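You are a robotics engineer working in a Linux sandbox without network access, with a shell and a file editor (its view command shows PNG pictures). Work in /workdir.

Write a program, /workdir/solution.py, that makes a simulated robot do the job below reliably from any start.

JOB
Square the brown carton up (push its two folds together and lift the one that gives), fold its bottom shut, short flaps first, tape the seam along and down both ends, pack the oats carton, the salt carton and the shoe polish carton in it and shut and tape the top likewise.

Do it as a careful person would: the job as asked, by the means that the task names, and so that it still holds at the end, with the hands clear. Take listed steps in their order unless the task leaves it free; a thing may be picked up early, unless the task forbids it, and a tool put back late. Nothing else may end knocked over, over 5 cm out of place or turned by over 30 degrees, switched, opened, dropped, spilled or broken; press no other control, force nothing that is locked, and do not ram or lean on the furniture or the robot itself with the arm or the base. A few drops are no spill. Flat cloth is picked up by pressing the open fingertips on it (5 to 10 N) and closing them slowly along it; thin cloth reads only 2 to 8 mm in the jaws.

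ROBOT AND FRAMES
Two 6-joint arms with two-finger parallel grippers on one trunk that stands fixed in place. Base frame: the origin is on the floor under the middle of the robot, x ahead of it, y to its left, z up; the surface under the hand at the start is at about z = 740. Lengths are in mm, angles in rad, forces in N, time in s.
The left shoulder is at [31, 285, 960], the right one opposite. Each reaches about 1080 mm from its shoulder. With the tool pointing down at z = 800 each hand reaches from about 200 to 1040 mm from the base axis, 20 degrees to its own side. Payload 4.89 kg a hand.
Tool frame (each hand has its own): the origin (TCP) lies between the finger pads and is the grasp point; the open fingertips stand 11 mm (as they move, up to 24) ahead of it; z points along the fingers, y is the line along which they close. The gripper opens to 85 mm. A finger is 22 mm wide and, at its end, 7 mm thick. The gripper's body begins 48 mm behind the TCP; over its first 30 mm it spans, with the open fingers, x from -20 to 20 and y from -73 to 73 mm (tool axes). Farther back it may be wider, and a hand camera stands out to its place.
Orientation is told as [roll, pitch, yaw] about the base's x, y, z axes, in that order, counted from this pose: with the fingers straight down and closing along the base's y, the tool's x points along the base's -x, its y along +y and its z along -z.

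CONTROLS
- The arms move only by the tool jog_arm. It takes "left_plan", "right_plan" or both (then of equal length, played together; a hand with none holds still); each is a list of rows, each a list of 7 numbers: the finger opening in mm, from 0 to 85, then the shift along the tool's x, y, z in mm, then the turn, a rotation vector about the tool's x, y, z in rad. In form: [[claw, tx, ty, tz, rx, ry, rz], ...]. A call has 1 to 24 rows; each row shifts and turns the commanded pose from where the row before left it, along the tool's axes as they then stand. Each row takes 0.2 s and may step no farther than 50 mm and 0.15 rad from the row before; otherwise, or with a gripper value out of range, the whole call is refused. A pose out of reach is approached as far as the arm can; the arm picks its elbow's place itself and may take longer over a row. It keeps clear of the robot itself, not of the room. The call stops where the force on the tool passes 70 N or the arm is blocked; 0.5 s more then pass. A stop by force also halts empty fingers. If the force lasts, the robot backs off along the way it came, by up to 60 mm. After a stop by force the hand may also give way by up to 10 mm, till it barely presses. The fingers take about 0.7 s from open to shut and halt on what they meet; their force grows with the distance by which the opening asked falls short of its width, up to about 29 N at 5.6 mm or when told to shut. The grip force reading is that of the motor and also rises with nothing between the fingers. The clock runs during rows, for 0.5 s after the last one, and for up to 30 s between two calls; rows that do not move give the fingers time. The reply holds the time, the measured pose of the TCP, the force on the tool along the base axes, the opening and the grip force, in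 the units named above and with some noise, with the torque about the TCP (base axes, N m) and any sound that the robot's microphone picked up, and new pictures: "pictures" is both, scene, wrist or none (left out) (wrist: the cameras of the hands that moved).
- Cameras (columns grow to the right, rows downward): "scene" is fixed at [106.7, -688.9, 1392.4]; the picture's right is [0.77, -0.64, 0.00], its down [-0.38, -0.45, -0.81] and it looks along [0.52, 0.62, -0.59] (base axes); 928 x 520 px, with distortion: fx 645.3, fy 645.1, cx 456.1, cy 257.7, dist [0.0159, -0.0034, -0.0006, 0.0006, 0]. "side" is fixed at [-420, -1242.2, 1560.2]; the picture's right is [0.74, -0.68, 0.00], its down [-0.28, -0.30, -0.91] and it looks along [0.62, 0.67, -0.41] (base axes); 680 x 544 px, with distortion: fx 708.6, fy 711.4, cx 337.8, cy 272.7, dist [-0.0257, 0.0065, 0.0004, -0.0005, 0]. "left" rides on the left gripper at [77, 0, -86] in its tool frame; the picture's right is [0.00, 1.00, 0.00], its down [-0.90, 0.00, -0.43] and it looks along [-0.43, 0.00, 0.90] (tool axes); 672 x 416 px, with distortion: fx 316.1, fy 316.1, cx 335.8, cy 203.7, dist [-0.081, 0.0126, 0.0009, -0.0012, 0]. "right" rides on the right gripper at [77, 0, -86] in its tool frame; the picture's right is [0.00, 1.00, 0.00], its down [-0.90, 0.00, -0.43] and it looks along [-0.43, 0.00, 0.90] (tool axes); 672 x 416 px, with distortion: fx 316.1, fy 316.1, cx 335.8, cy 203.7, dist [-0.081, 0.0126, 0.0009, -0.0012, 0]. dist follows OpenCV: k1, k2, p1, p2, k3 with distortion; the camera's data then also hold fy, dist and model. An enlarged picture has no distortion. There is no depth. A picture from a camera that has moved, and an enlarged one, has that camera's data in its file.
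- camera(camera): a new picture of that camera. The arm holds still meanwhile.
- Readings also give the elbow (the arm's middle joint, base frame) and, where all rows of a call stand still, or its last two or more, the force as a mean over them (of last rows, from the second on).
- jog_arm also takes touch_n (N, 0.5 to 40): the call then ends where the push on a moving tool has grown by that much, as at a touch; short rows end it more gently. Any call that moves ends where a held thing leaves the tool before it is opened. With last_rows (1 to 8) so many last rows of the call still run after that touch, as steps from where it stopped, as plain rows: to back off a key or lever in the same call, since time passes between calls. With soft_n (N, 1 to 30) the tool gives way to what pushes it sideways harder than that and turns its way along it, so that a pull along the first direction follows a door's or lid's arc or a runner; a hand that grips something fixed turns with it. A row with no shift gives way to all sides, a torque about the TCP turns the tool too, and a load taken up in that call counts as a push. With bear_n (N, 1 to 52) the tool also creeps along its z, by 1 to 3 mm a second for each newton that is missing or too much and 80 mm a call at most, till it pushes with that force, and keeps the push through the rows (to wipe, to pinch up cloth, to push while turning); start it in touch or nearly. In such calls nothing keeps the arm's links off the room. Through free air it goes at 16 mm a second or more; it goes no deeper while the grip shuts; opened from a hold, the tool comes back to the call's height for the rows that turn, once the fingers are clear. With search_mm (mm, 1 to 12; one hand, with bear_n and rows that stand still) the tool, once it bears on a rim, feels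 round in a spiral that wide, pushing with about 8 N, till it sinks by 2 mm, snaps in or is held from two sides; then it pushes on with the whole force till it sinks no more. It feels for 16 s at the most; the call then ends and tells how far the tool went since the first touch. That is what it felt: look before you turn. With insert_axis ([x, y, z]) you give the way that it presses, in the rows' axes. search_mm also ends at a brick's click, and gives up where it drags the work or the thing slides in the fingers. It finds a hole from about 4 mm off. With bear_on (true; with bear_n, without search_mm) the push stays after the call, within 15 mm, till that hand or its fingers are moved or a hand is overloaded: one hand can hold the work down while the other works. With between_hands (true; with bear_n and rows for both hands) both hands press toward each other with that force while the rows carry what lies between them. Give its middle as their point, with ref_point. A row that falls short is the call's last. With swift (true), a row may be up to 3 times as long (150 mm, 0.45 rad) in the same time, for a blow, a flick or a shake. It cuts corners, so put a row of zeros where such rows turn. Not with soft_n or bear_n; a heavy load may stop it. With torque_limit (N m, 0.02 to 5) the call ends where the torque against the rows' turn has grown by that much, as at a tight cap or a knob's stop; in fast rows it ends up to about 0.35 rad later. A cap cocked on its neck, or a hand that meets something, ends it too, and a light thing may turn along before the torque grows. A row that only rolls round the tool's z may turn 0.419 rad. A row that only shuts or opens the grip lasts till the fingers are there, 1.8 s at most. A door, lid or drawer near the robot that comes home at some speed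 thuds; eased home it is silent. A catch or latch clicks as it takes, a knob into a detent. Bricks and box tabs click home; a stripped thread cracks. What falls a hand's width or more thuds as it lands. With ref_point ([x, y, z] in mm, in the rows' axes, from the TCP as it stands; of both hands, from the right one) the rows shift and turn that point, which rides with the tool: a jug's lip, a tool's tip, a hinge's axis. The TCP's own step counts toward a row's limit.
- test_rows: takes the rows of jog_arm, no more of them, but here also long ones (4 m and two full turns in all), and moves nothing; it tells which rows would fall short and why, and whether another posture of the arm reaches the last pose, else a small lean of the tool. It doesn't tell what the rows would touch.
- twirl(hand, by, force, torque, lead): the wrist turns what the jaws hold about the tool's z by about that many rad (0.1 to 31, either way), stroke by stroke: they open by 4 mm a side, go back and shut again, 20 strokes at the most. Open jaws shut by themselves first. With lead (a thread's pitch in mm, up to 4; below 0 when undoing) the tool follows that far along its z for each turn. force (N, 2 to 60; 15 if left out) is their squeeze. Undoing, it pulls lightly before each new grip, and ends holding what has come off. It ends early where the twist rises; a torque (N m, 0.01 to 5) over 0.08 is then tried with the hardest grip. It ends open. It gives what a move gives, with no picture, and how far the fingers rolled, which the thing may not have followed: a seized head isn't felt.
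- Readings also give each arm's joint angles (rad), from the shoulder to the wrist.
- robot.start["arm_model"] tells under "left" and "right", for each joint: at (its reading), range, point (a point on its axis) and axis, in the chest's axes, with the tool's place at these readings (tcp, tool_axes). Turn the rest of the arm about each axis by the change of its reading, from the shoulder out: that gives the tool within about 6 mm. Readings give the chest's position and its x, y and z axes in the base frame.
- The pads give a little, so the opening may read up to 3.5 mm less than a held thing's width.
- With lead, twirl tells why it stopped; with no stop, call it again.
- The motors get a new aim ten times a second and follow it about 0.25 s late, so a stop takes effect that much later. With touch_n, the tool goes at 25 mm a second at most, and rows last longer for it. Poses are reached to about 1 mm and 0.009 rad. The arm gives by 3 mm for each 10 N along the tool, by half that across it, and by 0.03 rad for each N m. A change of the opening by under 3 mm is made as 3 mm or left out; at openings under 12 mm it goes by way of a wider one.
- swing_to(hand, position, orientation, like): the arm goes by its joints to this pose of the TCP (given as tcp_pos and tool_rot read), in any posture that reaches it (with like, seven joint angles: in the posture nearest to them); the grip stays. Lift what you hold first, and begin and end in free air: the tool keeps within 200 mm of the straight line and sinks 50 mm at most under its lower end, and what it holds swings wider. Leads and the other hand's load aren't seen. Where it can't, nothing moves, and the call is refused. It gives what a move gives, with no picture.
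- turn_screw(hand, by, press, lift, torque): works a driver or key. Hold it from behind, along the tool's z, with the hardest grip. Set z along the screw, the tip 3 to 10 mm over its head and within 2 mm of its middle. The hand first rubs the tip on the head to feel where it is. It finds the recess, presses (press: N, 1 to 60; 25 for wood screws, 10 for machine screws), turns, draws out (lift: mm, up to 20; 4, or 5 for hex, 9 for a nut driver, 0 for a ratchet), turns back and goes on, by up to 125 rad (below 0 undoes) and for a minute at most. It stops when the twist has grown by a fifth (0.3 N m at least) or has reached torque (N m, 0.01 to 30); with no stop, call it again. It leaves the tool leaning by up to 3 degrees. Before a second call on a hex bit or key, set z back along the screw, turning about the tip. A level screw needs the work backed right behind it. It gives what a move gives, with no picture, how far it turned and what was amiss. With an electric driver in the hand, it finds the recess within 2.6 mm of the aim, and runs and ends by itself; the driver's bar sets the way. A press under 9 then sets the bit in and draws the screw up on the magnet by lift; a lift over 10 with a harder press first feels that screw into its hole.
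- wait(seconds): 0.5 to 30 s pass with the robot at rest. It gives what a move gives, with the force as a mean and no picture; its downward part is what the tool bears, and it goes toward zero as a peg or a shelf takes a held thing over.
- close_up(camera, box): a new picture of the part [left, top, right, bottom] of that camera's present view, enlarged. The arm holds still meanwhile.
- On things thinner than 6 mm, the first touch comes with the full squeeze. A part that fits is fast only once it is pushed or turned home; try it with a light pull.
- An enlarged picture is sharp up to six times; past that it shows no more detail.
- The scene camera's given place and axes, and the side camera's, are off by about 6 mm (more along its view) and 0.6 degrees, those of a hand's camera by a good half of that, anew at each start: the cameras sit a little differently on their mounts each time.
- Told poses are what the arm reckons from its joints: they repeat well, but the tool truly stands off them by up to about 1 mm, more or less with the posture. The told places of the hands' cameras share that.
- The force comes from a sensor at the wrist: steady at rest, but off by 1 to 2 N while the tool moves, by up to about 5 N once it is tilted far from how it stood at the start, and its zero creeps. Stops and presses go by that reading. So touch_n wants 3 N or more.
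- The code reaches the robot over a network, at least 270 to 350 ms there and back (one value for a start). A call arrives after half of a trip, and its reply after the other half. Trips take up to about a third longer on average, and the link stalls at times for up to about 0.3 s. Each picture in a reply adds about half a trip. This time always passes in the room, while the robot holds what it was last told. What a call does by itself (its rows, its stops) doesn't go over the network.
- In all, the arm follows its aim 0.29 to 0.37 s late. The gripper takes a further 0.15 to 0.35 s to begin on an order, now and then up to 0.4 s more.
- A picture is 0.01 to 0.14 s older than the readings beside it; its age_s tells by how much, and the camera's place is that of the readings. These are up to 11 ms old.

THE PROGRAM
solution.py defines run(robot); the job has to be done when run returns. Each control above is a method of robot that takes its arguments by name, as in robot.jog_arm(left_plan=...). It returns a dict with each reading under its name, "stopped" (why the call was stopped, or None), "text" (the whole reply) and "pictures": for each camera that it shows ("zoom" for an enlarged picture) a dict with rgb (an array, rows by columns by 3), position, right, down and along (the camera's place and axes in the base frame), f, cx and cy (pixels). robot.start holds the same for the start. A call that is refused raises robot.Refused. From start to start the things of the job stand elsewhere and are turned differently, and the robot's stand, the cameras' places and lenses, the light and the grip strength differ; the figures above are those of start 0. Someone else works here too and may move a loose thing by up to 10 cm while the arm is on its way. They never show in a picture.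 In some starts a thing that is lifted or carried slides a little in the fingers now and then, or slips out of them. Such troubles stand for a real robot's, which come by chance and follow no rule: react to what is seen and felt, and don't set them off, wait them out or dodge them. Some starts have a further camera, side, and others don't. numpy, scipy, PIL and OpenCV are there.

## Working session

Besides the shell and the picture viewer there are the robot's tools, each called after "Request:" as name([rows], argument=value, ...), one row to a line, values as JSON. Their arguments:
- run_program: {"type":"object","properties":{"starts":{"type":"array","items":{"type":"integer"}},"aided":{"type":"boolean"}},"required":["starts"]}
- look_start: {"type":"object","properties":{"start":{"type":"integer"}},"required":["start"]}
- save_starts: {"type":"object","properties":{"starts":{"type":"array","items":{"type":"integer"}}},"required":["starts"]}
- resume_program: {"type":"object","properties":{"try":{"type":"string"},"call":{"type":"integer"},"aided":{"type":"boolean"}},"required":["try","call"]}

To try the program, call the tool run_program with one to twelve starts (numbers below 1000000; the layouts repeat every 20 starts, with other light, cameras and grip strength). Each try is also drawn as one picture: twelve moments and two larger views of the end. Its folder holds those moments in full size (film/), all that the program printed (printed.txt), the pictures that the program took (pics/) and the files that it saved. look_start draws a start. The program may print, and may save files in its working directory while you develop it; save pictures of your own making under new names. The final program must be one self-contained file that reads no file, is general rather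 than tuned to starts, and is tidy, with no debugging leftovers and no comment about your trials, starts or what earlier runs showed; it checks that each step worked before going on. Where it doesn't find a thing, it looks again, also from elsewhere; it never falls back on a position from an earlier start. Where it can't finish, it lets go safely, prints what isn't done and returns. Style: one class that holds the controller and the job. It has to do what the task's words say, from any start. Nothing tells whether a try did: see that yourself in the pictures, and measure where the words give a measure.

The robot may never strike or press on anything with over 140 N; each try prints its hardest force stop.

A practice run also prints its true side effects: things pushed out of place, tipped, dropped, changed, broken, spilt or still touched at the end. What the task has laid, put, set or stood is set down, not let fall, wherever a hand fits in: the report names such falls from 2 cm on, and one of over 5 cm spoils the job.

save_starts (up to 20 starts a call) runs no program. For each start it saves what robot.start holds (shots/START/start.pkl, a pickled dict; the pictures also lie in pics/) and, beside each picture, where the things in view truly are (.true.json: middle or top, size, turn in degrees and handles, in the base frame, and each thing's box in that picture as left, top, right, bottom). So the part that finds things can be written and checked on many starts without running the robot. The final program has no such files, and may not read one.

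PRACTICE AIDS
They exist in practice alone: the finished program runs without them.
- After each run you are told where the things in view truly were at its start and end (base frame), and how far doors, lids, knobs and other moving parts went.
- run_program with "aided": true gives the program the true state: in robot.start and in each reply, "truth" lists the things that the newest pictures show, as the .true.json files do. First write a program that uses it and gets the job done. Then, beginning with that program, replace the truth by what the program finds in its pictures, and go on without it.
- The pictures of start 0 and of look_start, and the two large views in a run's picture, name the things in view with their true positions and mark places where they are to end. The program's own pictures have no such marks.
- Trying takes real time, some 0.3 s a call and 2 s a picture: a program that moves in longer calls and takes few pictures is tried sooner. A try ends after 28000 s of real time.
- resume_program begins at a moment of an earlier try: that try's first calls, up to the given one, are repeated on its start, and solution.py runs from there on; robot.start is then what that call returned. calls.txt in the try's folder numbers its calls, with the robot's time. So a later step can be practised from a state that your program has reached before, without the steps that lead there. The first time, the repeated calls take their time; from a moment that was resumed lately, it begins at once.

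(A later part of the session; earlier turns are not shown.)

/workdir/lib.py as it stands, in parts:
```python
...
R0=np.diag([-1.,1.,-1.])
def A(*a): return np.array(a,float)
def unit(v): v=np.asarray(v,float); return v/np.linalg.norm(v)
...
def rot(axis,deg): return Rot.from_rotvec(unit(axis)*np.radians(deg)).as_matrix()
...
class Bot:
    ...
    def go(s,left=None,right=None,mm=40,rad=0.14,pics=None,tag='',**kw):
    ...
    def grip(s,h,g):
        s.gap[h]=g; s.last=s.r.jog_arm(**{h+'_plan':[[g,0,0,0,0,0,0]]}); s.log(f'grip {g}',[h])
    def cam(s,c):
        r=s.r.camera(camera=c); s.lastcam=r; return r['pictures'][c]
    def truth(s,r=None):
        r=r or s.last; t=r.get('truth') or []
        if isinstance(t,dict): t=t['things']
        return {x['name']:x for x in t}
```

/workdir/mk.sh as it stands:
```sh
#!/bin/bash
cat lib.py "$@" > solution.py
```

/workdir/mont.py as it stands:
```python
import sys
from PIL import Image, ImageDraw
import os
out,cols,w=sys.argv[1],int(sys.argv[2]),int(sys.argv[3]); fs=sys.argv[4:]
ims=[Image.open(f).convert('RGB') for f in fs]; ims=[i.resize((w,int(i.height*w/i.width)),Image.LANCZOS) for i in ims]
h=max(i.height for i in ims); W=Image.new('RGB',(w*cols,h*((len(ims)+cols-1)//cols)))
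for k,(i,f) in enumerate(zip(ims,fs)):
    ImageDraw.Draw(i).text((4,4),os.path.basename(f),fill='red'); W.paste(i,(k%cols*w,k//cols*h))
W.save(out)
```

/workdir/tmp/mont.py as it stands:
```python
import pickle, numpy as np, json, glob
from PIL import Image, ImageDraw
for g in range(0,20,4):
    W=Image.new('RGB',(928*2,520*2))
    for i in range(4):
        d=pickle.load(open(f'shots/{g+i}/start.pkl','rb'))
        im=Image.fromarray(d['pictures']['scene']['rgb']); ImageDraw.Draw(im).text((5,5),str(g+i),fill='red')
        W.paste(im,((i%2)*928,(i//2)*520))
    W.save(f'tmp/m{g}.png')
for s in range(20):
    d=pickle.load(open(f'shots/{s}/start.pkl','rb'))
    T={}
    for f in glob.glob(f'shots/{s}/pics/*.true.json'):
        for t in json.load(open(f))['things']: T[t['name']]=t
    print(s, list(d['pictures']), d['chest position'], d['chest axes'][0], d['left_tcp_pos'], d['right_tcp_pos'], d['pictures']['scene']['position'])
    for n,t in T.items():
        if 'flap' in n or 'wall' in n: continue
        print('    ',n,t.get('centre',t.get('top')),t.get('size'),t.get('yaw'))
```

View /workdir/tmp/a.png

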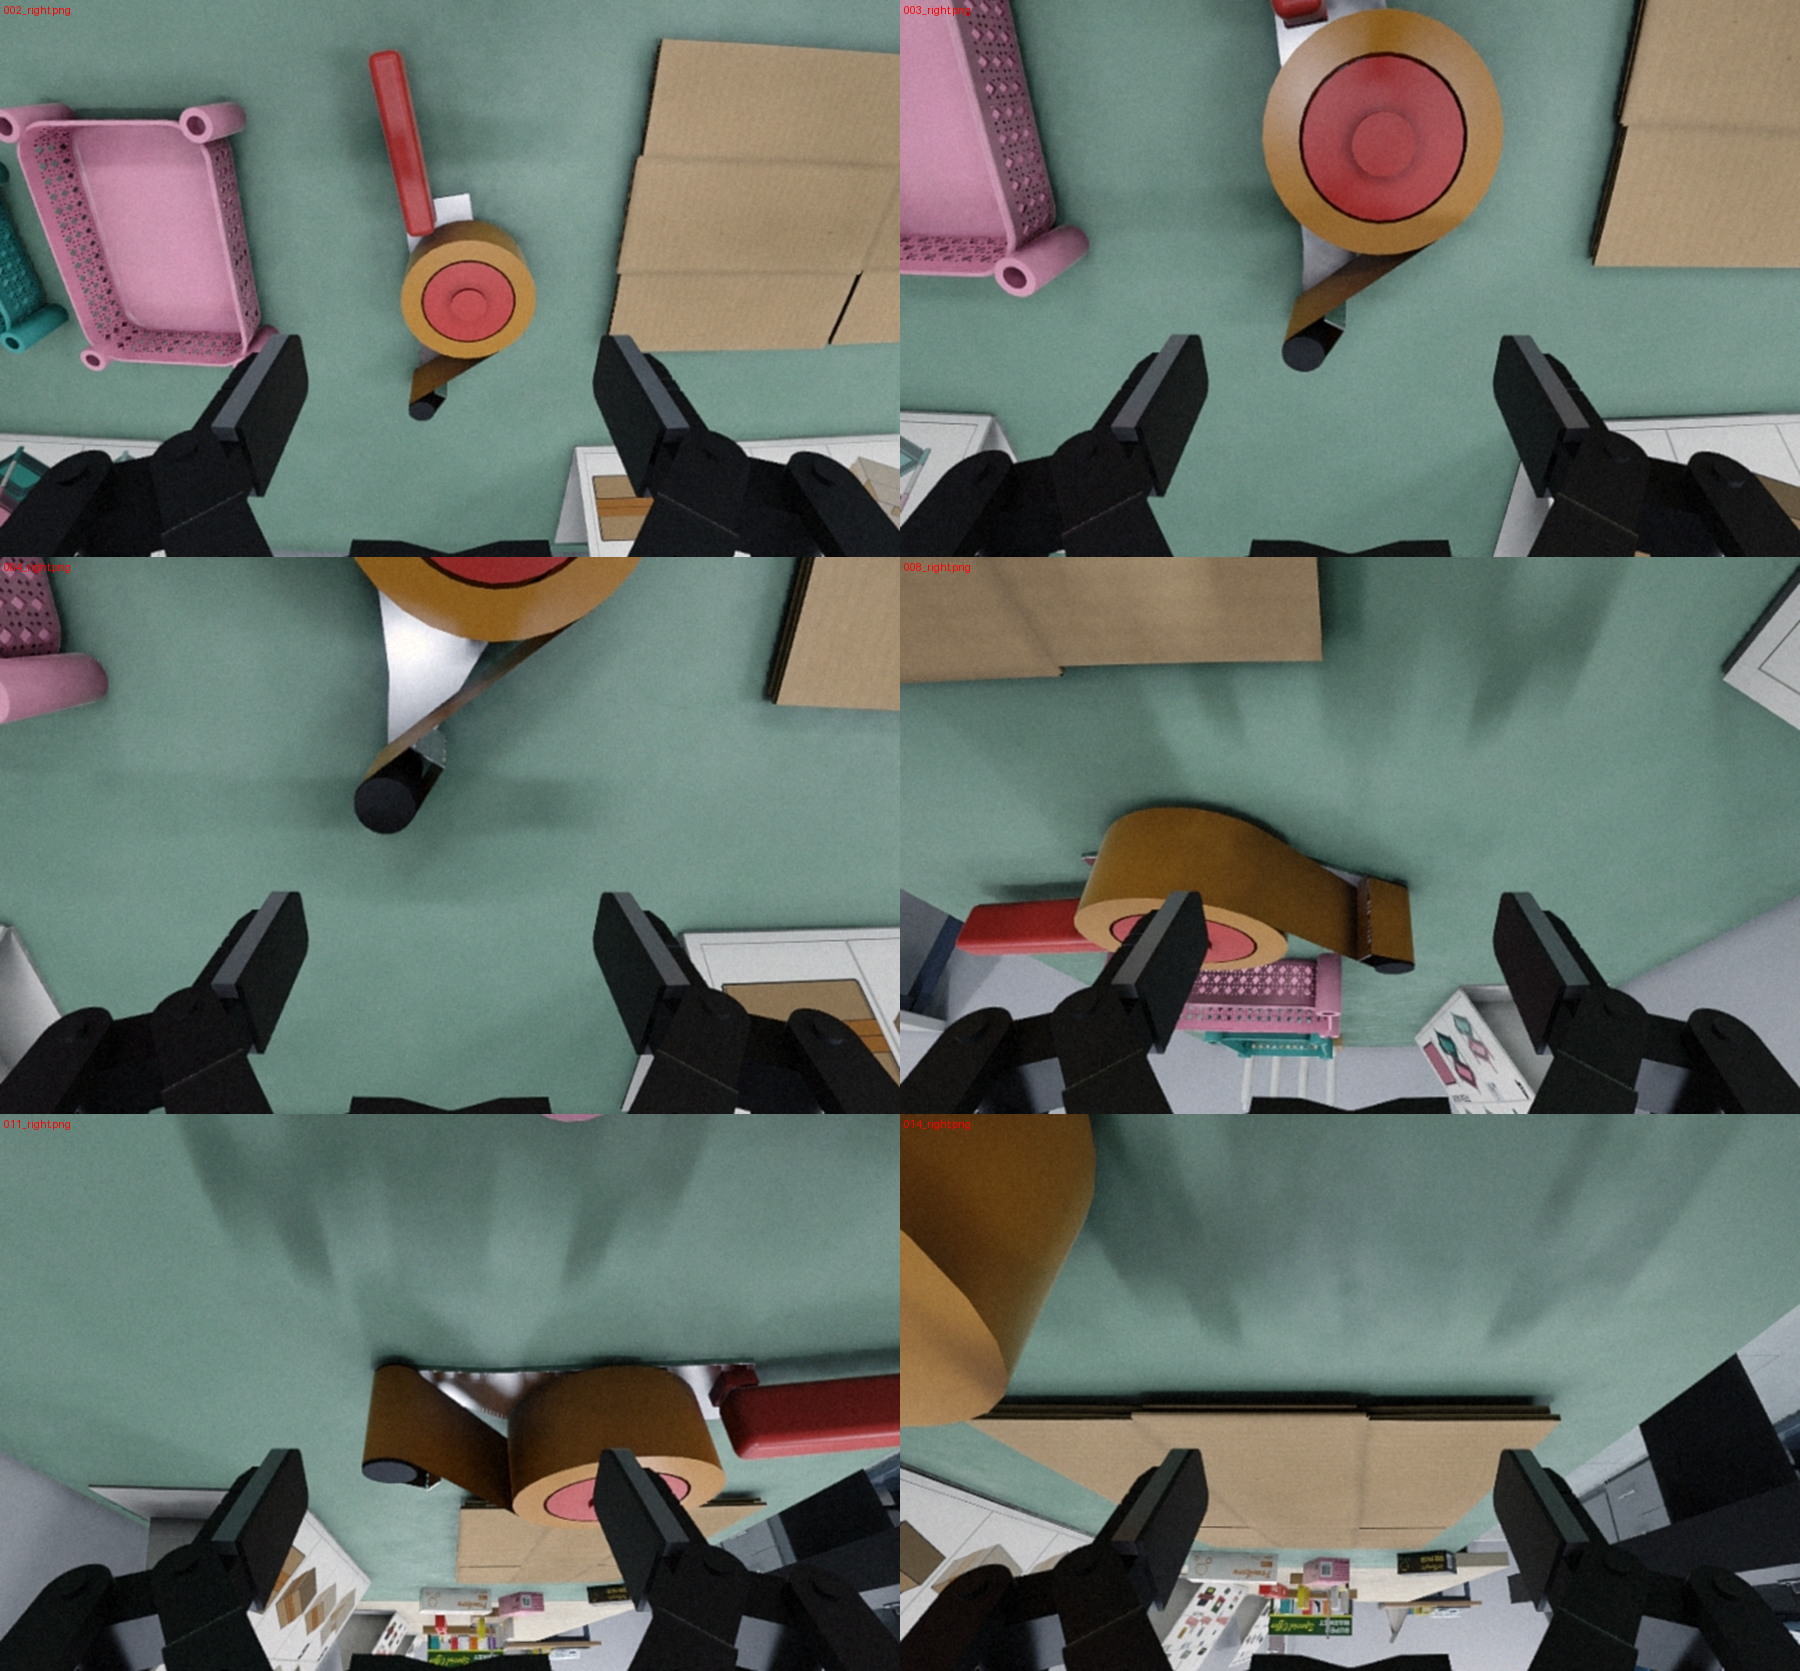

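View /workdir/tmp/b.png

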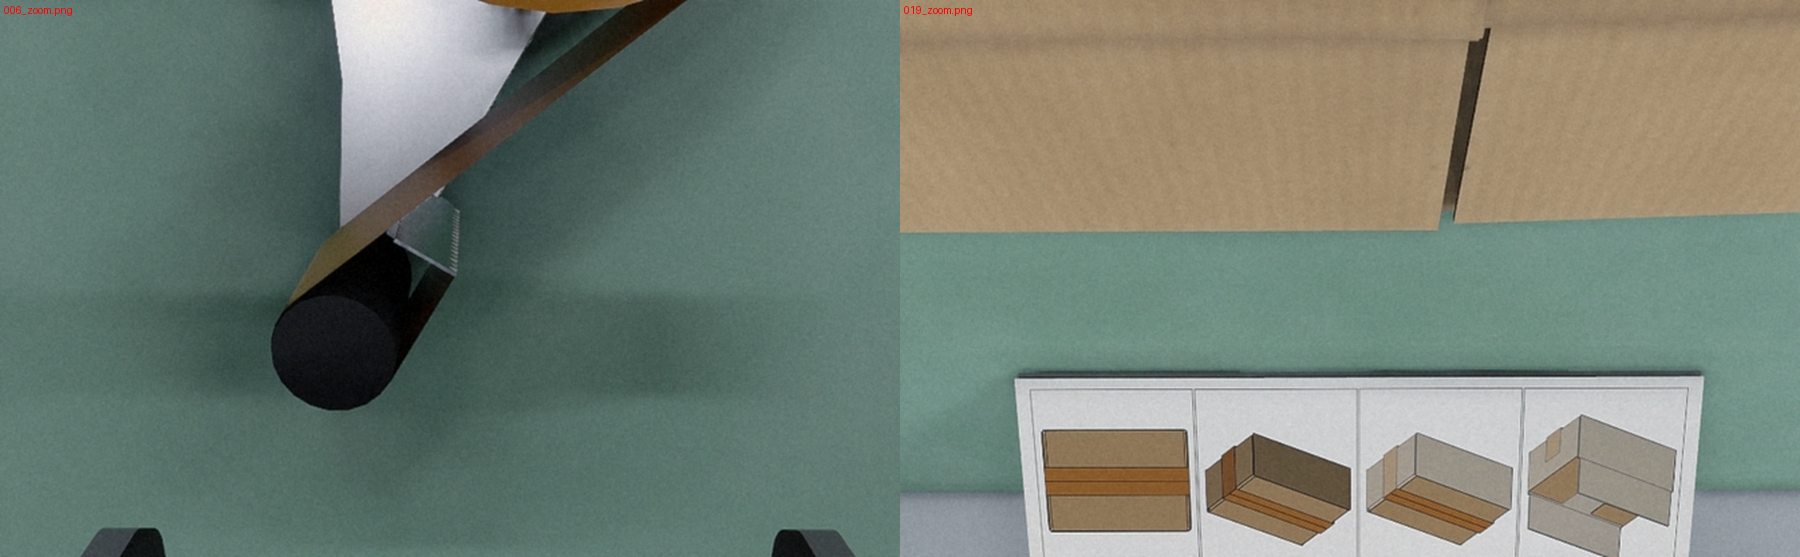

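```bash
cd /workdir; cat > e1.py <<'E'
def run(robot):
    b=Bot(robot)
    b.go(right=([600,-235,1050],rot(Y,-30)@R0),pics='wrist',tag='leaf')
    b.go(right=([650,-235,1000],rot(Y,-35)@R0),pics='wrist',tag='leaf')
    robot.close_up(camera='right',box=[170,80,502,300])
    robot.close_up(camera='scene',box=[480,40,830,330])
E
./mk.sh e1.py
```

```text
(no output)
```

Request:
run_program(starts=[12])

```text
start 12: the program ran to its end; ended at 5 s after 4 calls; force stops 0; side effects: none; picture: runs/003_start12/film.png
truly, at the start (base frame, mm): brown carton middle [595.0, -130.0, 742.0], turned -90.0 degrees; oats carton middle [731.0, 108.0, 760.0], turned -9.0 degrees; brown carton inside top [550.0, -130.0, 828.0], turned -90.0 degrees; salt carton middle [596.0, 176.0, 758.0], turned 69.0 degrees; shoe polish carton middle [440.0, 84.0, 755.0], turned -153.0 degrees; brown carton right top flap middle [685.0, -335.0, 745.0], turned to -0.0 degrees (shut 90.0, open 0.0); brown carton back top flap middle [689.0, -300.0, 752.0], turned to 0.0 degrees (shut 90.0, open 0.0); brown carton right wall middle [595.0, -335.0, 745.0], turned to 2.0 degrees (shut 90.0, open 0.0); brown carton back wall middle [595.0, -300.0, 752.0], turned to 178.0 degrees (shut 90.0, open 0.0); red tape gun middle [619.0, -571.0, 769.0], turned 10.0 degrees; brown carton right bottom flap middle [505.0, -335.0, 745.0], turned to -0.0 degrees (shut 90.0, open 0.0); brown carton back bottom flap middle [501.0, -300.0, 752.0], turned to 0.0 degrees (shut 90.0, open 0.0); eight tile middle [590.0, 410.0, 777.0], turned -90.0 degrees; seven tile middle [660.0, 410.0, 777.0], turned -90.0 degrees; brown carton front top flap middle [689.0, -130.0, 742.0], turned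 to 0.0 degrees (shut 90.0, open 0.0); three tile middle [590.0, 460.0, 777.0], turned -90.0 degrees
truly, at the end (base frame, mm): brown carton middle [595.0, -130.0, 742.0], turned -90.0 degrees; oats carton middle [731.0, 108.0, 760.0], turned -9.0 degrees; brown carton inside top [550.0, -130.0, 828.0], turned -90.0 degrees; salt carton middle [596.0, 176.0, 758.0], turned 69.0 degrees; shoe polish carton middle [440.0, 84.0, 755.0], turned -153.0 degrees; brown carton back top flap middle [689.0, -300.0, 752.0], turned to 0.0 degrees (shut 90.0, open 0.0); brown carton back wall middle [595.0, -300.0, 752.0], turned to 178.0 degrees (shut 90.0, open 0.0); brown carton right top flap middle [685.0, -335.0, 745.0], turned to -0.0 degrees (shut 90.0, open 0.0); brown carton right wall middle [595.0, -335.0, 745.0], turned to 2.0 degrees (shut 90.0, open 0.0); brown carton front top flap middle [689.0, -130.0, 742.0], turned to 0.0 degrees (shut 90.0, open 0.0); brown carton left top flap middle [685.0, -95.0, 749.0], turned to 0.0 degrees (shut 90.0, open 0.0); brown carton left wall middle [595.0, -95.0, 749.0], turned to 2.0 degrees (shut 90.0, open 0.0); brown carton back bottom flap middle [501.0, -300.0, 752.0], turned to 0.0 degrees (shut 90.0, open 0.0); brown carton right bottom flap middle [505.0, -335.0, 745.0], turned to -0.0 degrees (shut 90.0, open 0.0); brown carton front bottom flap middle [501.0, -130.0, 742.0], turned to 0.0 degrees (shut 90.0, open 0.0); brown carton left bottom flap middle [505.0, -95.0, 749.0], turned to 0.0 degrees (shut 90.0, open 0.0)
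truly, parts that move: brown carton right top flap turns from 90 (shut) to 0 (open) degrees: -0 at the start, -0 to -0 on the way, -0 at the end; brown carton back top flap turns from 90 (shut) to 0 (open) degrees: 0 at the start, 0 to 0 on the way, 0 at the end; brown carton right wall turns from 90 (shut) to 0 (open) degrees: 2 at the start, 2 to 2 on the way, 2 at the end; brown carton back wall turns from 90 (shut) to 0 (open) degrees: 178 at the start, 178 to 178 on the way, 178 at the end; brown carton right bottom flap turns from 90 (shut) to 0 (open) degrees: -0 at the start, -0 to -0 on the way, -0 at the end; brown carton back bottom flap turns from 90 (shut) to 0 (open) degrees: 0 at the start, 0 to 0 on the way, 0 at the end; brown carton front top flap turns from 90 (shut) to 0 (open) degrees: 0 at the start, 0 to 0 on the way, 0 at the end; brown carton left wall turns from 90 (shut) to 0 (open) degrees: 2 at the start, 2 to 2 on the way, 2 at the end
[2.0] leaf | r [ 599.3 -234.7 1050.1] err [-0.7  0.3  0.1] 0.1d F [ 1.2  0.7 -1. ] gap 85.0
[3.6] leaf | r [ 649.5 -235.1 1000.2] err [-0.5 -0.1  0.2] 0.4d F [ 1.1  0.9 -0.7] gap 85.0
```

```bash
cd /workdir; ls runs/003_start12/pics; python3 -c "
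from PIL import Image
import glob
f=sorted(glob.glob('runs/003_start12/pics/*zoom.png'))
a=Image.open(f[0]).rotate(180); b=Image.open(f[1]); print(a.size,b.size)
a.save('tmp/l0.png'); b.save('tmp/l1.png')
"; python3 mont.py tmp/a.png 2 800 tmp/l0.png tmp/l1.png
```

```text
000_left.json
000_left.png
000_right.json
000_right.png
000_scene.json
000_scene.png
000_side.json
000_side.png
001_right.json
001_right.png
002_right.json
002_right.png
003_zoom.json
003_zoom.png
004_zoom.json
004_zoom.png
(672, 416) (928, 518)
```

View /workdir/tmp/a.png

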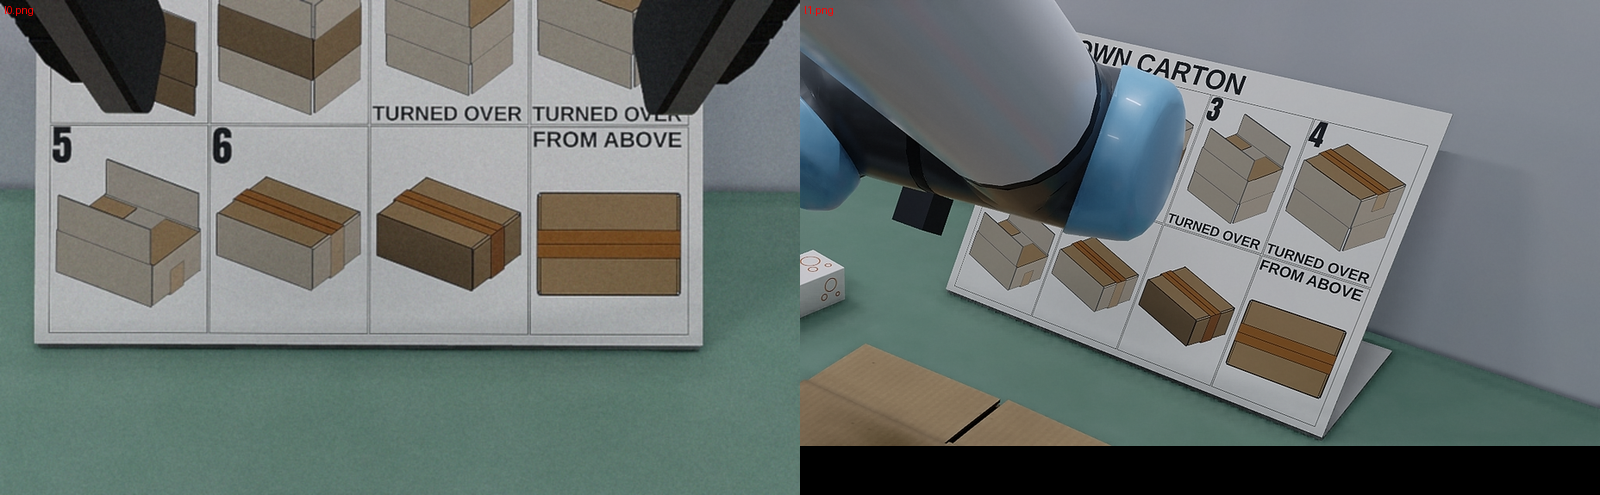

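```bash
cd /workdir; cat > cam.py <<'E'
import numpy as np, cv2, json
from PIL import Image
class Cam:
    def __init__(s,d):
        if isinstance(d,str):
            p=d; d=json.load(open(p.replace('.png','.json'))); d['rgb']=np.array(Image.open(p).convert('RGB'))
        s.rgb=d['rgb']; s.P=np.array(d['position'],float); s.R=np.array([d['right'],d['down'],d['along']],float)
        s.K=np.array([[d['f'],0,d['cx']],[0,d.get('fy',d['f']),d['cy']],[0,0,1]]); s.D=np.array(d.get('dist',[0]*5),float)
    def proj(s,X):
        X=np.asarray(X,float); c=(X-s.P)@s.R.T; x=c[...,0]/c[...,2]; y=c[...,1]/c[...,2]; r=x*x+y*y; k1,k2,p1,p2,k3=s.D
        g=1+k1*r+k2*r*r+k3*r**3
        return np.stack([s.K[0,0]*(x*g+2*p1*x*y+p2*(r+2*x*x))+s.K[0,2],s.K[1,1]*(y*g+p1*(r+2*y*y)+2*p2*x*y)+s.K[1,2]],-1)
    def ray(s,uv):
        n=cv2.undistortPoints(np.asarray(uv,float).reshape(-1,1,2),s.K,s.D).reshape(-1,2)
        return np.c_[n,np.ones(len(n))]@s.R
    def onz(s,uv,z):
        r=s.ray(uv); return s.P+r*((z-s.P[2])/r[:,2])[:,None]
    def ortho(s,O,U,V,nu,nv,px=1.):
        u,v=np.meshgrid(np.arange(nu)*px,np.arange(nv)*px)
        m=s.proj(np.asarray(O,float)+u[...,None]*np.asarray(U,float)+v[...,None]*np.asarray(V,float)).astype(np.float32)
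        return cv2.remap(s.rgb,m[...,0],m[...,1],cv2.INTER_CUBIC)
E
cat > tmp/g.py <<'E'
import sys; sys.path.insert(0,'.')
from cam import *
a=np.radians(10); ex=np.array([np.cos(a),np.sin(a),0]); ey=np.array([-np.sin(a),np.cos(a),0])
H=np.array([530,-604,0.])
out=[]
for f,z in(('002_right',785),('003_right',794),('006_zoom',794)):
    c=Cam(f'runs/002_start12/pics/{f}.png')
    im=c.ortho(H+[0,0,z]-80*ex+120*ey,ex,-ey,1400,600,.25).copy()
    for x in range(-80,270,20):
        cv2.line(im,((x+80)*4,0),((x+80)*4,600),(255,255,255),1); cv2.putText(im,str(x),((x+80)*4,12),0,.45,(255,255,0))
    for y in range(-20,120,20):
        cv2.line(im,(0,(120-y)*4),(1400,(120-y)*4),(255,255,255),1); cv2.putText(im,str(y),(0,(120-y)*4),0,.45,(255,255,0))
    out.append(im)
out[1][:,1080:]=out[2][:,1080:]
Image.fromarray(np.vstack(out[:2])).save('tmp/a.png')
E
python3 tmp/g.py
```

```text
(no output)
```

View /workdir/tmp/a.png

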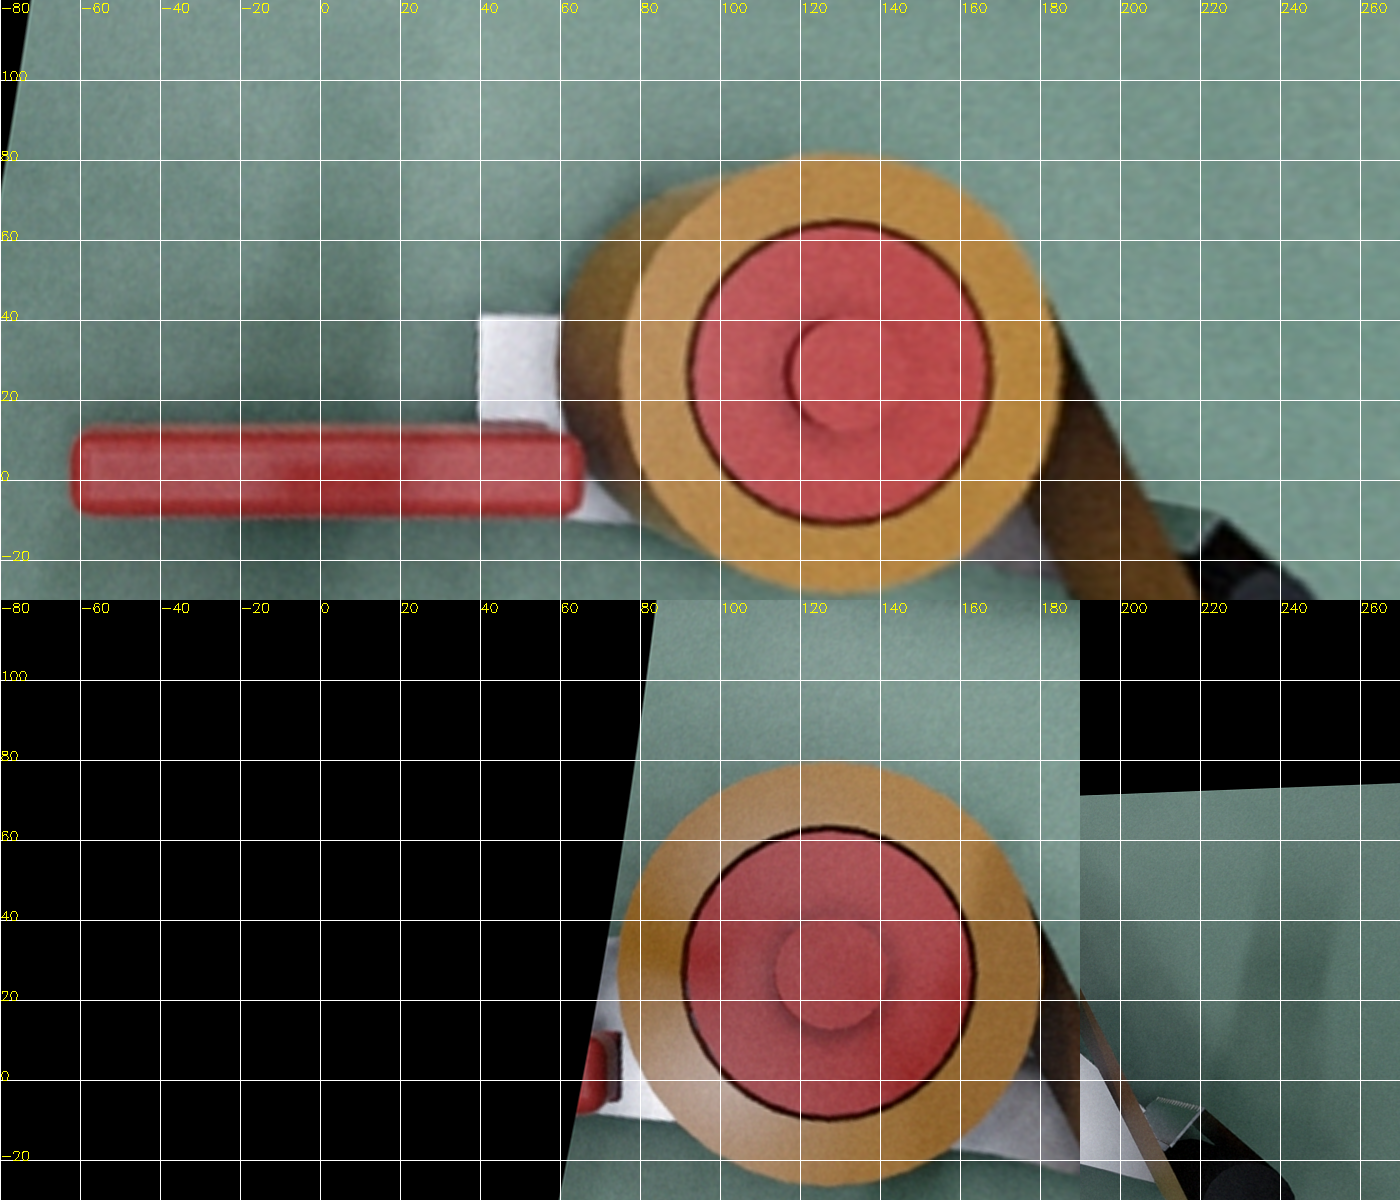

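```bash
cd /workdir
cat > kin.py <<'E'
import numpy as np, pickle
from lib import *
M=pickle.load(open('/workdir/shots/0/start.pkl','rb'))['arm_model']; CH=A(0,0,960)
def fk(h,q,pts=False):
    m=M[h]; R=np.eye(3); t=np.zeros(3); ax=[]; pt=[]
    for i in range(7):
        a=np.array(m['axis'][i]); p=np.array(m['point'][i]); ax.append(R@a); pt.append(R@p+t+CH)
        Q=Rot.from_rotvec(a*(q[i]-m['at'][i])).as_matrix(); t=R@(p-Q@p)+t; R=R@Q
    P=R@np.array(m['tcp'])+t+CH; T=R@np.array(m['tool_axes']).T
    return (P,T,np.array(ax),np.array(pt))
def ik(h,P,R,q,it=30):
    q=np.array(q,float)
    for _ in range(it):
        p,T,ax,pt=fk(h,q); e=np.r_[(P-p)/300,Rot.from_matrix(R@T.T).as_rotvec()]
        if np.abs(e).max()<1e-3: break
        J=np.vstack([np.cross(ax,p-pt).T/300,ax.T]); d=J.T@np.linalg.solve(J@J.T+1e-4*np.eye(6),e); q+=d*min(1,.3/np.abs(d).max())
    return q,np.abs(e).max()
def follow(h,poses,q=None,show=True):
    q=np.array(M[h]['at']) if q is None else q; P,R=fk(h,q)[:2]; rg=np.array(M[h]['range'])
    for P1,R1 in poses:
        P1=np.array(P1,float); rv=Rot.from_matrix(R1@R.T).as_rotvec(); n=int(max(np.linalg.norm(P1-P)/25,np.linalg.norm(rv)/.07,1)); bad=0; st=0
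        for k in range(1,n+1):
            q0=q; q,e=ik(h,P+(P1-P)*k/n,Rot.from_rotvec(rv*k/n).as_matrix()@R,q); st=max(st,np.abs(q-q0).max())
            bad=max(bad,e>5e-3,2*((q<rg[:,0]-1e-6)|(q>rg[:,1]+1e-6)).any())
        P,R=P1,R1; pt=fk(h,q)[3]
        if show: print(h[0],P.round(),'q',np.degrees(q[[0,1,3,4,5,6]]).round(),'step %.2f'%st,'BAD%d'%bad if bad else '','elbow',pt[3].round(),'w1',pt[4].round(),'w2',pt[5].round(),'w3',pt[6].round())
    return q
E
cat > tmp/k.py <<'E'
import sys; sys.path.insert(0,'.')
from kin import *
print('seam along y, tool z=+X')
def G(zt,xg): # tool x = -xg
    zt=unit(zt); x=-unit(xg); return np.column_stack([x,np.cross(zt,x),zt])
for flip in(1,-1):
  print('flip',flip)
  H=lambda lean: G(X,flip*(rot(X,-lean)@-Z))
  follow('right',[([570,-600,775],R0 if flip>0 else rot(Z,179)@R0),([570,-500,1100],R0 if flip>0 else rot(Z,179)@R0),([570,-500,1100],rot(Z,90)@R0),([570,-450,1100],G(X,flip*Y*flip)),([570,-400,1050],H(-30)),([570,-250,1050],H(0)),([570,-10,1050],H(0)),([570,150,885],H(60))])
print('seam along x, tool z=+Y')
H=lambda lean: G(Y,rot(Y,-lean)@-Z)
follow('right',[([570,-600,775],R0),([570,-500,1100],R0),([600,-300,1100],G(Y,X)),([600,-200,1100],H(0)),([800,-200,1000],H(-30)),([700,-200,1050],H(0)),([460,-200,1050],H(0)),([300,-200,885],H(60))])
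E
python3 tmp/k.py
```

```text
seam along y, tool z=+X
flip 1
r [ 570. -600.  775.] q [-34.  28. 117. 145.  90. -34.] step 0.05  elbow [ 228. -524. 1337.] w1 [ 416. -650. 1017.] w2 [ 487. -544. 1017.] w3 [ 570. -600.  917.]
r [ 570. -500. 1100.] q [-24.   1.  95.  96.  90. -24.] step 0.07  elbow [  71. -417. 1385.] w1 [ 427. -575. 1342.] w2 [ 479. -459. 1342.] w3 [ 570. -500. 1242.]
r [ 570. -500. 1100.] q [ -24.    1.   95.   96.   90. -114.] step 0.07  elbow [  71. -417. 1385.] w1 [ 427. -575. 1342.] w2 [ 479. -459. 1342.] w3 [ 570. -500. 1242.]
r [ 570. -450. 1100.] q [-36.  15. 147. 251.  54. -90.] step 0.18  elbow [ 151. -478. 1371.] w1 [ 253. -552. 1000.] w2 [ 328. -450. 1000.] w3 [ 428. -450. 1100.]
r [ 570. -400. 1050.] q [ -26.   27.  147.  264.   64. -150.] step 0.07  elbow [ 235. -496. 1340.] w1 [ 273. -514.  950.] w2 [ 328. -400.  950.] w3 [ 428. -400. 1050.]
r [ 570. -250. 1050.] q [   7.   29.  139.  258.   97. -180.] step 0.09 BAD2 elbow [ 261. -387. 1333.] w1 [ 344. -376.  950.] w2 [ 328. -250.  950.] w3 [ 428. -250. 1050.]
r [ 570.  -10. 1050.] q [  41.   40.  110.  239.  131. -180.] step 0.09 BAD2 elbow [ 260. -237. 1287.] w1 [ 411. -106.  950.] w2 [328. -10. 950.] w3 [ 428.  -10. 1050.]
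r [570. 150. 885.] q [  53.   69.   77.  236.  143. -240.] step 0.07 BAD2 elbow [ 296. -100. 1111.] w1 [428.  73. 785.] w2 [328. 150. 785.] w3 [428. 150. 885.]
flip -1
r [ 570. -600.  775.] q [ -34.   28.  117.  145.   90. -213.] step 0.08 BAD2 elbow [ 228. -524. 1337.] w1 [ 416. -650. 1017.] w2 [ 487. -544. 1017.] w3 [ 570. -600.  917.]
r [ 570. -500. 1100.] q [ -24.    1.   95.   96.   90. -203.] step 0.07 BAD2 elbow [  71. -417. 1385.] w1 [ 427. -575. 1342.] w2 [ 479. -459. 1342.] w3 [ 570. -500. 1242.]
r [ 570. -500. 1100.] q [ -24.    1.   95.   96.   90. -114.] step 0.07 BAD2 elbow [  71. -417. 1385.] w1 [ 427. -575. 1342.] w2 [ 479. -459. 1342.] w3 [ 570. -500. 1242.]
r [ 570. -450. 1100.] q [-36.  15. 147. 251.  54. -90.] step 0.18  elbow [ 151. -478. 1371.] w1 [ 253. -552. 1000.] w2 [ 328. -450. 1000.] w3 [ 428. -450. 1100.]
r [ 570. -400. 1050.] q [-26.  27. 147. 264.  64.  30.] step 0.07  elbow [ 235. -496. 1340.] w1 [ 273. -514.  950.] w2 [ 328. -400.  950.] w3 [ 428. -400. 1050.]
r [ 570. -250. 1050.] q [  7.  29. 139. 258.  97.  -0.] step 0.09  elbow [ 261. -387. 1333.] w1 [ 344. -376.  950.] w2 [ 328. -250.  950.] w3 [ 428. -250. 1050.]
r [ 570.  -10. 1050.] q [ 41.  40. 110. 239. 131.   0.] step 0.09  elbow [ 260. -237. 1287.] w1 [ 411. -106.  950.] w2 [328. -10. 950.] w3 [ 428.  -10. 1050.]
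r [570. 150. 885.] q [ 53.  69.  77. 236. 143. -60.] step 0.07  elbow [ 296. -100. 1111.] w1 [428.  73. 785.] w2 [328. 150. 785.] w3 [428. 150. 885.]
seam along x, tool z=+Y
r [ 570. -600.  775.] q [-34.  28. 117. 145.  90. -34.] step 0.05  elbow [ 228. -524. 1337.] w1 [ 416. -650. 1017.] w2 [ 487. -544. 1017.] w3 [ 570. -600.  917.]
r [ 570. -500. 1100.] q [-24.   1.  95.  96.  90. -24.] step 0.07  elbow [  71. -417. 1385.] w1 [ 427. -575. 1342.] w2 [ 479. -459. 1342.] w3 [ 570. -500. 1242.]
r [ 600. -300. 1100.] q [-27.  24.  88.  22.  27. -90.] step 0.14  elbow [ 219. -492. 1348.] w1 [ 543. -655. 1200.] w2 [ 600. -542. 1200.] w3 [ 600. -442. 1100.]
r [ 600. -200. 1100.] q [-17.  22.  90.  23.  17.  -0.] step 0.07  elbow [ 218. -460. 1353.] w1 [ 564. -564. 1200.] w2 [ 600. -442. 1200.] w3 [ 600. -342. 1100.]
r [ 800. -200. 1000.] q [-12.  55.  50.  15.  12.  30.] step 0.12  elbow [ 403. -487. 1202.] w1 [ 773. -566. 1100.] w2 [ 800. -442. 1100.] w3 [ 800. -342. 1000.]
r [ 700. -200. 1050.] q [-14.  38.  74.  22.  14.  -0.] step 0.07  elbow [ 316. -477. 1295.] w1 [ 669. -565. 1150.] w2 [ 700. -442. 1150.] w3 [ 700. -342. 1050.]
r [ 460. -200. 1050.] q [-23.   8. 118.  36.  23.  -0.] step 0.10  elbow [ 119. -437. 1381.] w1 [ 411. -559. 1150.] w2 [ 460. -442. 1150.] w3 [ 460. -342. 1050.]
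r [ 300. -200.  885.] q [-39.  16. 152.  78.  39. -60.] step 0.08  elbow [ 156. -489. 1368.] w1 [ 220. -541.  985.] w2 [ 300. -442.  985.] w3 [ 300. -342.  885.]
```

```bash
cd /workdir; cat >> lib.py <<'E'
def G(zt,xg):
    zt=unit(zt); x=-unit(xg); return np.column_stack([x,np.cross(zt,x),zt])
def lookpose(pos,target,top):
    al=unit(A(*target)-A(*pos)); r=unit(np.cross(-A(*top),al)); d=np.cross(al,r)
    Ct=np.column_stack([A(0,1,0),unit([-.9,0,-.43]),unit([-.43,0,.9])]); R=np.column_stack([r,d,al])@Ct.T
    return A(*pos)-R@A(77,0,-86),R
E
cat > e1.py <<'E'
def run(robot):
    b=Bot(robot)
    Rg=rot(Z,10)@R0; ex=rot(Z,10)@X; g=A(530,-604,774)+42*ex
    b.go(right=[(g+[0,0,100],Rg,50),(g,Rg)],pics='wrist',tag='at gun')
    b.grip('right',0); print(b.last['right_grip_force'])
    b.go(right=(g+[0,0,60],Rg),mm=15,tag='lift'); 
    b.last=robot.wait(seconds=1); print(b.last['right_ft_force'],b.last['right_ft_torque'],b.truth().get('red tape gun'))
    b.go(right=([570,-500,1050],R0),left=lookpose([600,0,880],[600,-300,790],Z),pics='wrist'); print(b.truth().get('red tape gun'))
    H=lambda lean: G(Y,rot(Y,lean)@-Z)
    b.go(right=[([600,-300,1050],G(Y,X)),([650,-300,1050],H(0))],pics='both'); print(b.truth().get('red tape gun'))
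    b.last=robot.wait(seconds=1); print(b.last['right_ft_force'],b.last['right_ft_torque'])
    b.go(right=([690,-300,975],H(0)))
    b.go(right=([690,-300,930],H(0)),mm=3,touch_n=5,tag='touch'); b.cam('left')
    P=b.cmd['right'][0]; b.go(right=(P-[0,0,1.5],None),tag='press')
    for k in range(5):
        b.go(right=(b.cmd['right'][0]+[-20,0,0],None),mm=5,tag='roll'); print(b.last['right_ft_torque'])
    b.cam('left'); b.cam('scene')
    for k in range(3):
        b.go(right=(b.cmd['right'][0]+[-15,0,15],None),mm=5,tag='up'); print(b.last['right_ft_torque'])
    b.cam('left'); print(b.truth(b.lastcam).keys())
    roller=b.cmd['right'][0]+b.cmd['right'][1]@A(-189,-33,5)
    for k in range(1,9):
        R=H(10*k); b.go(right=(roller+[-2*k,0,2*k]-R@A(-189,-33,5),R),mm=15,tag='tilt'); print(b.last['right_ft_torque'])
        if k%2==0: b.cam('left')
    b.cam('scene'); print(b.last['text'])
E
./mk.sh e1.py
```

```text
(no output)
```

Request:
run_program(starts=[17], aided=true)

```text
start 17: the program ran to its end; ended at 58 s after 35 calls; force stops 0; side effects: order gun is still touched; order carton back top is still touched; picture: runs/004_start17/film.png
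truly, at the start (base frame, mm): brown carton middle [595.0, -130.0, 742.0], turned -90.0 degrees; oats carton middle [748.0, 124.0, 760.0], turned 119.0 degrees; brown carton inside top [550.0, -130.0, 828.0], turned -90.0 degrees; salt carton middle [582.0, 66.0, 758.0], turned -98.0 degrees; shoe polish carton middle [565.0, 206.0, 755.0], turned -81.0 degrees; brown carton back wall middle [595.0, -300.0, 752.0], turned to 178.0 degrees (shut 90.0, open 0.0); brown carton right wall middle [595.0, -335.0, 745.0], turned to 2.0 degrees (shut 90.0, open 0.0); brown carton back top flap middle [689.0, -300.0, 752.0], turned to 0.0 degrees (shut 90.0, open 0.0); brown carton right top flap middle [685.0, -335.0, 745.0], turned to -0.0 degrees (shut 90.0, open 0.0); brown carton back bottom flap middle [501.0, -300.0, 752.0], turned to 0.0 degrees (shut 90.0, open 0.0); brown carton right bottom flap middle [505.0, -335.0, 745.0], turned to -0.0 degrees (shut 90.0, open 0.0); red tape gun middle [619.0, -571.0, 769.0], turned 10.0 degrees; brown carton front top flap middle [689.0, -130.0, 742.0], turned to 0.0 degrees (shut 90.0, open 0.0); brown carton left wall middle [595.0, -95.0, 749.0], turned to 2.0 degrees (shut 90.0, open 0.0); brown carton front bottom flap middle [501.0, -130.0, 742.0], turned to 0.0 degrees (shut 90.0, open 0.0); eight tile middle [590.0, 410.0, 777.0], turned -90.0 degrees
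truly, at the end (base frame, mm): brown carton middle [589.0, -130.0, 746.0], turned -90.0 degrees; oats carton middle [748.0, 124.0, 760.0], turned 119.0 degrees; brown carton inside top [545.0, -133.0, 833.0], turned -90.0 degrees; salt carton middle [582.0, 66.0, 758.0], turned -98.0 degrees; shoe polish carton middle [565.0, 206.0, 755.0], turned -81.0 degrees; brown carton back top flap middle [685.0, -299.0, 749.0], turned to 0.3 degrees (shut 90.0, open 0.0); red tape gun middle [629.0, -276.0, 812.0], turned 144.0 degrees; brown carton left wall middle [589.0, -95.0, 754.0], turned to 2.0 degrees (shut 90.0, open 0.0); brown carton back wall middle [591.0, -300.0, 750.0], turned to 178.0 degrees (shut 90.0, open 0.0); brown carton right wall middle [591.0, -335.0, 742.0], turned to 2.0 degrees (shut 90.0, open 0.0); brown carton left top flap middle [679.0, -94.0, 754.0], turned to 0.0 degrees (shut 90.0, open 0.0); brown carton left bottom flap middle [499.0, -96.0, 754.0], turned to 0.0 degrees (shut 90.0, open 0.0); brown carton front top flap middle [683.0, -129.0, 746.0], turned to 0.1 degrees (shut 90.0, open 0.0); brown carton front bottom flap middle [496.0, -131.0, 746.0], turned to 0.0 degrees (shut 90.0, open 0.0); brown carton back bottom flap middle [497.0, -301.0, 750.0], turned to 0.0 degrees (shut 90.0, open 0.0); brown carton right bottom flap middle [501.0, -336.0, 742.0], turned to 0.0 degrees (shut 90.0, open 0.0)
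truly, parts that move: brown carton back wall turns from 90 (shut) to 0 (open) degrees: 178 at the start, 178 to 178 on the way, 178 at the end; brown carton right wall turns from 90 (shut) to 0 (open) degrees: 2 at the start, 2 to 2 on the way, 2 at the end; brown carton back top flap turns from 90 (shut) to 0 (open) degrees: 0 at the start, 0 to 0.4 on the way, 0.3 at the end; brown carton right top flap turns from 90 (shut) to 0 (open) degrees: -0 at the start, -0 to 0.1 on the way, 0.1 at the end; brown carton back bottom flap turns from 90 (shut) to 0 (open) degrees: 0 at the start, 0 to 0 on the way, 0 at the end; brown carton right bottom flap turns from 90 (shut) to 0 (open) degrees: -0 at the start, -0 to -0 on the way, 0 at the end; brown carton front top flap turns from 90 (shut) to 0 (open) degrees: 0 at the start, 0 to 0.1 on the way, 0.1 at the end; brown carton left wall turns from 90 (shut) to 0 (open) degrees: 2 at the start, 2 to 2 on the way, 2 at the end
-0.1] 1.0d F [-3.2  0.7  0.7] gap 21.8
[0.2, -0.09, -0.74]
[38.1] up | r [ 570.3 -310.1  952.8] err [0.5 0.1 0.1] 0.1d F [-5.1 -0.2 -4.3] gap 21.8
[-0.15, 0.06, -0.66]
[40.1] up | r [ 555.2 -310.6  967.8] err [ 0.4 -0.4  0.1] 0.2d F [-5.2 -0.7 -4.2] gap 21.8
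[-0.16, 0.06, -0.68]
[42.1] up | r [ 540.  -309.6  982.8] err [0.2 0.6 0.1] 0.1d F [-5.5  0.2 -4.2] gap 21.8
[-0.17, 0.06, -0.72]
dict_keys(['brown carton', 'oats carton', 'brown carton inside', 'salt carton', 'shoe polish carton', 'red tape gun', 'brown carton left wall', 'brown carton left top flap', 'brown carton left bottom flap', 'brown carton front top flap', 'brown carton front bottom flap', 'brown carton back bottom flap', 'brown carton back wall', 'brown carton right bottom flap', 'brown carton right wall', 'brown carton back top flap'])
[44.2] tilt | r [ 569.9 -310.8  975.9] err [ 0.2  0.4 -0.2] 0.4d F [-6.1 -0.3 -3.9] gap 21.8
[-0.21, 0.01, -0.81]
[45.8] tilt | r [ 598.3 -310.9  964. ] err [ 0.3  0.3 -0.1] 0.2d F [-5.6 -0.5 -3. ] gap 21.8
[-0.37, -0.05, -0.74]
[47.8] tilt | r [ 623.7 -311.1  946.8] err [ 0.2  0.1 -0.1] 0.3d F [-6.2 -0.2 -3.9] gap 21.8
[-0.23, -0.1, -0.8]
[49.5] tilt | r [ 645.4 -310.7  925.3] err [ 0.2  0.5 -0. ] 0.3d F [-5.4 -0.8 -3.3] gap 21.8
[-0.32, -0.14, -0.7]
[51.5] tilt | r [ 662.4 -311.3  899.9] err [ 0.  -0.1 -0.1] 0.6d F [-5.1 -0.6 -2.9] gap 21.8
[-0.36, -0.19, -0.65]
[53.1] tilt | r [ 675.6 -311.2  874.2] err [ 1.  -0.   2.5] 0.7d F [-2.6 -1.6  6.3] gap 21.8
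[0.07, -0.08, -0.82]
[55.1] tilt | r [ 683.6 -311.4  846.6] err [ 2.3 -0.2  5.2] 2.9d F [ 1.9 -2.3 19.7] gap 26.1
[0.77, 1.08, -1.02]
[56.7] tilt | r [ 684.6 -311.7  817.7] err [ 2.4 -0.5  7.6] 3.0d F [ 2.2 -1.1 28.5] gap 32.4
[0.98, 1.04, -0.95]
time_s: 56.7
left_tcp_pos: [590.8, -59.7, 850.7]
left_tool_rot: [-1.237, 1.38, 0.15]
left_ft_force: [-1.0, 1.6, -0.3]
left_ft_torque: [-0.09, 0.04, 0.11]
left_finger_gap: 85.0
left_grip_force: 0.3
left_joint angles: [0.182, 0.934, 0.0, 1.768, 2.777, 0.063, 1.468]
left_elbow: [395.2, 350.9, 1213.1]
right_tcp_pos: [684.6, -311.7, 817.7]
right_tool_rot: [-1.609, 0.142, 3.122]
right_ft_force: [2.2, -1.1, 28.5]
right_ft_torque: [0.98, 1.04, -0.95]
right_finger_gap: 32.4
right_grip_force: 20.3
right_joint angles: [-0.424, 1.002, 0.0, 1.368, 0.703, 0.412, 1.342]
right_elbow: [389.1, -561.2, 1189.0]
right joints allow a turn about the tool's z of: [1.571, -4.363]
chest position: [-0.3, 0.2, 959.9]
chest axes: [[1.0, 0.0, 0.0004], [0.0, 1.0, -0.0002], [-0.0004, 0.0002, 1.0]]
```

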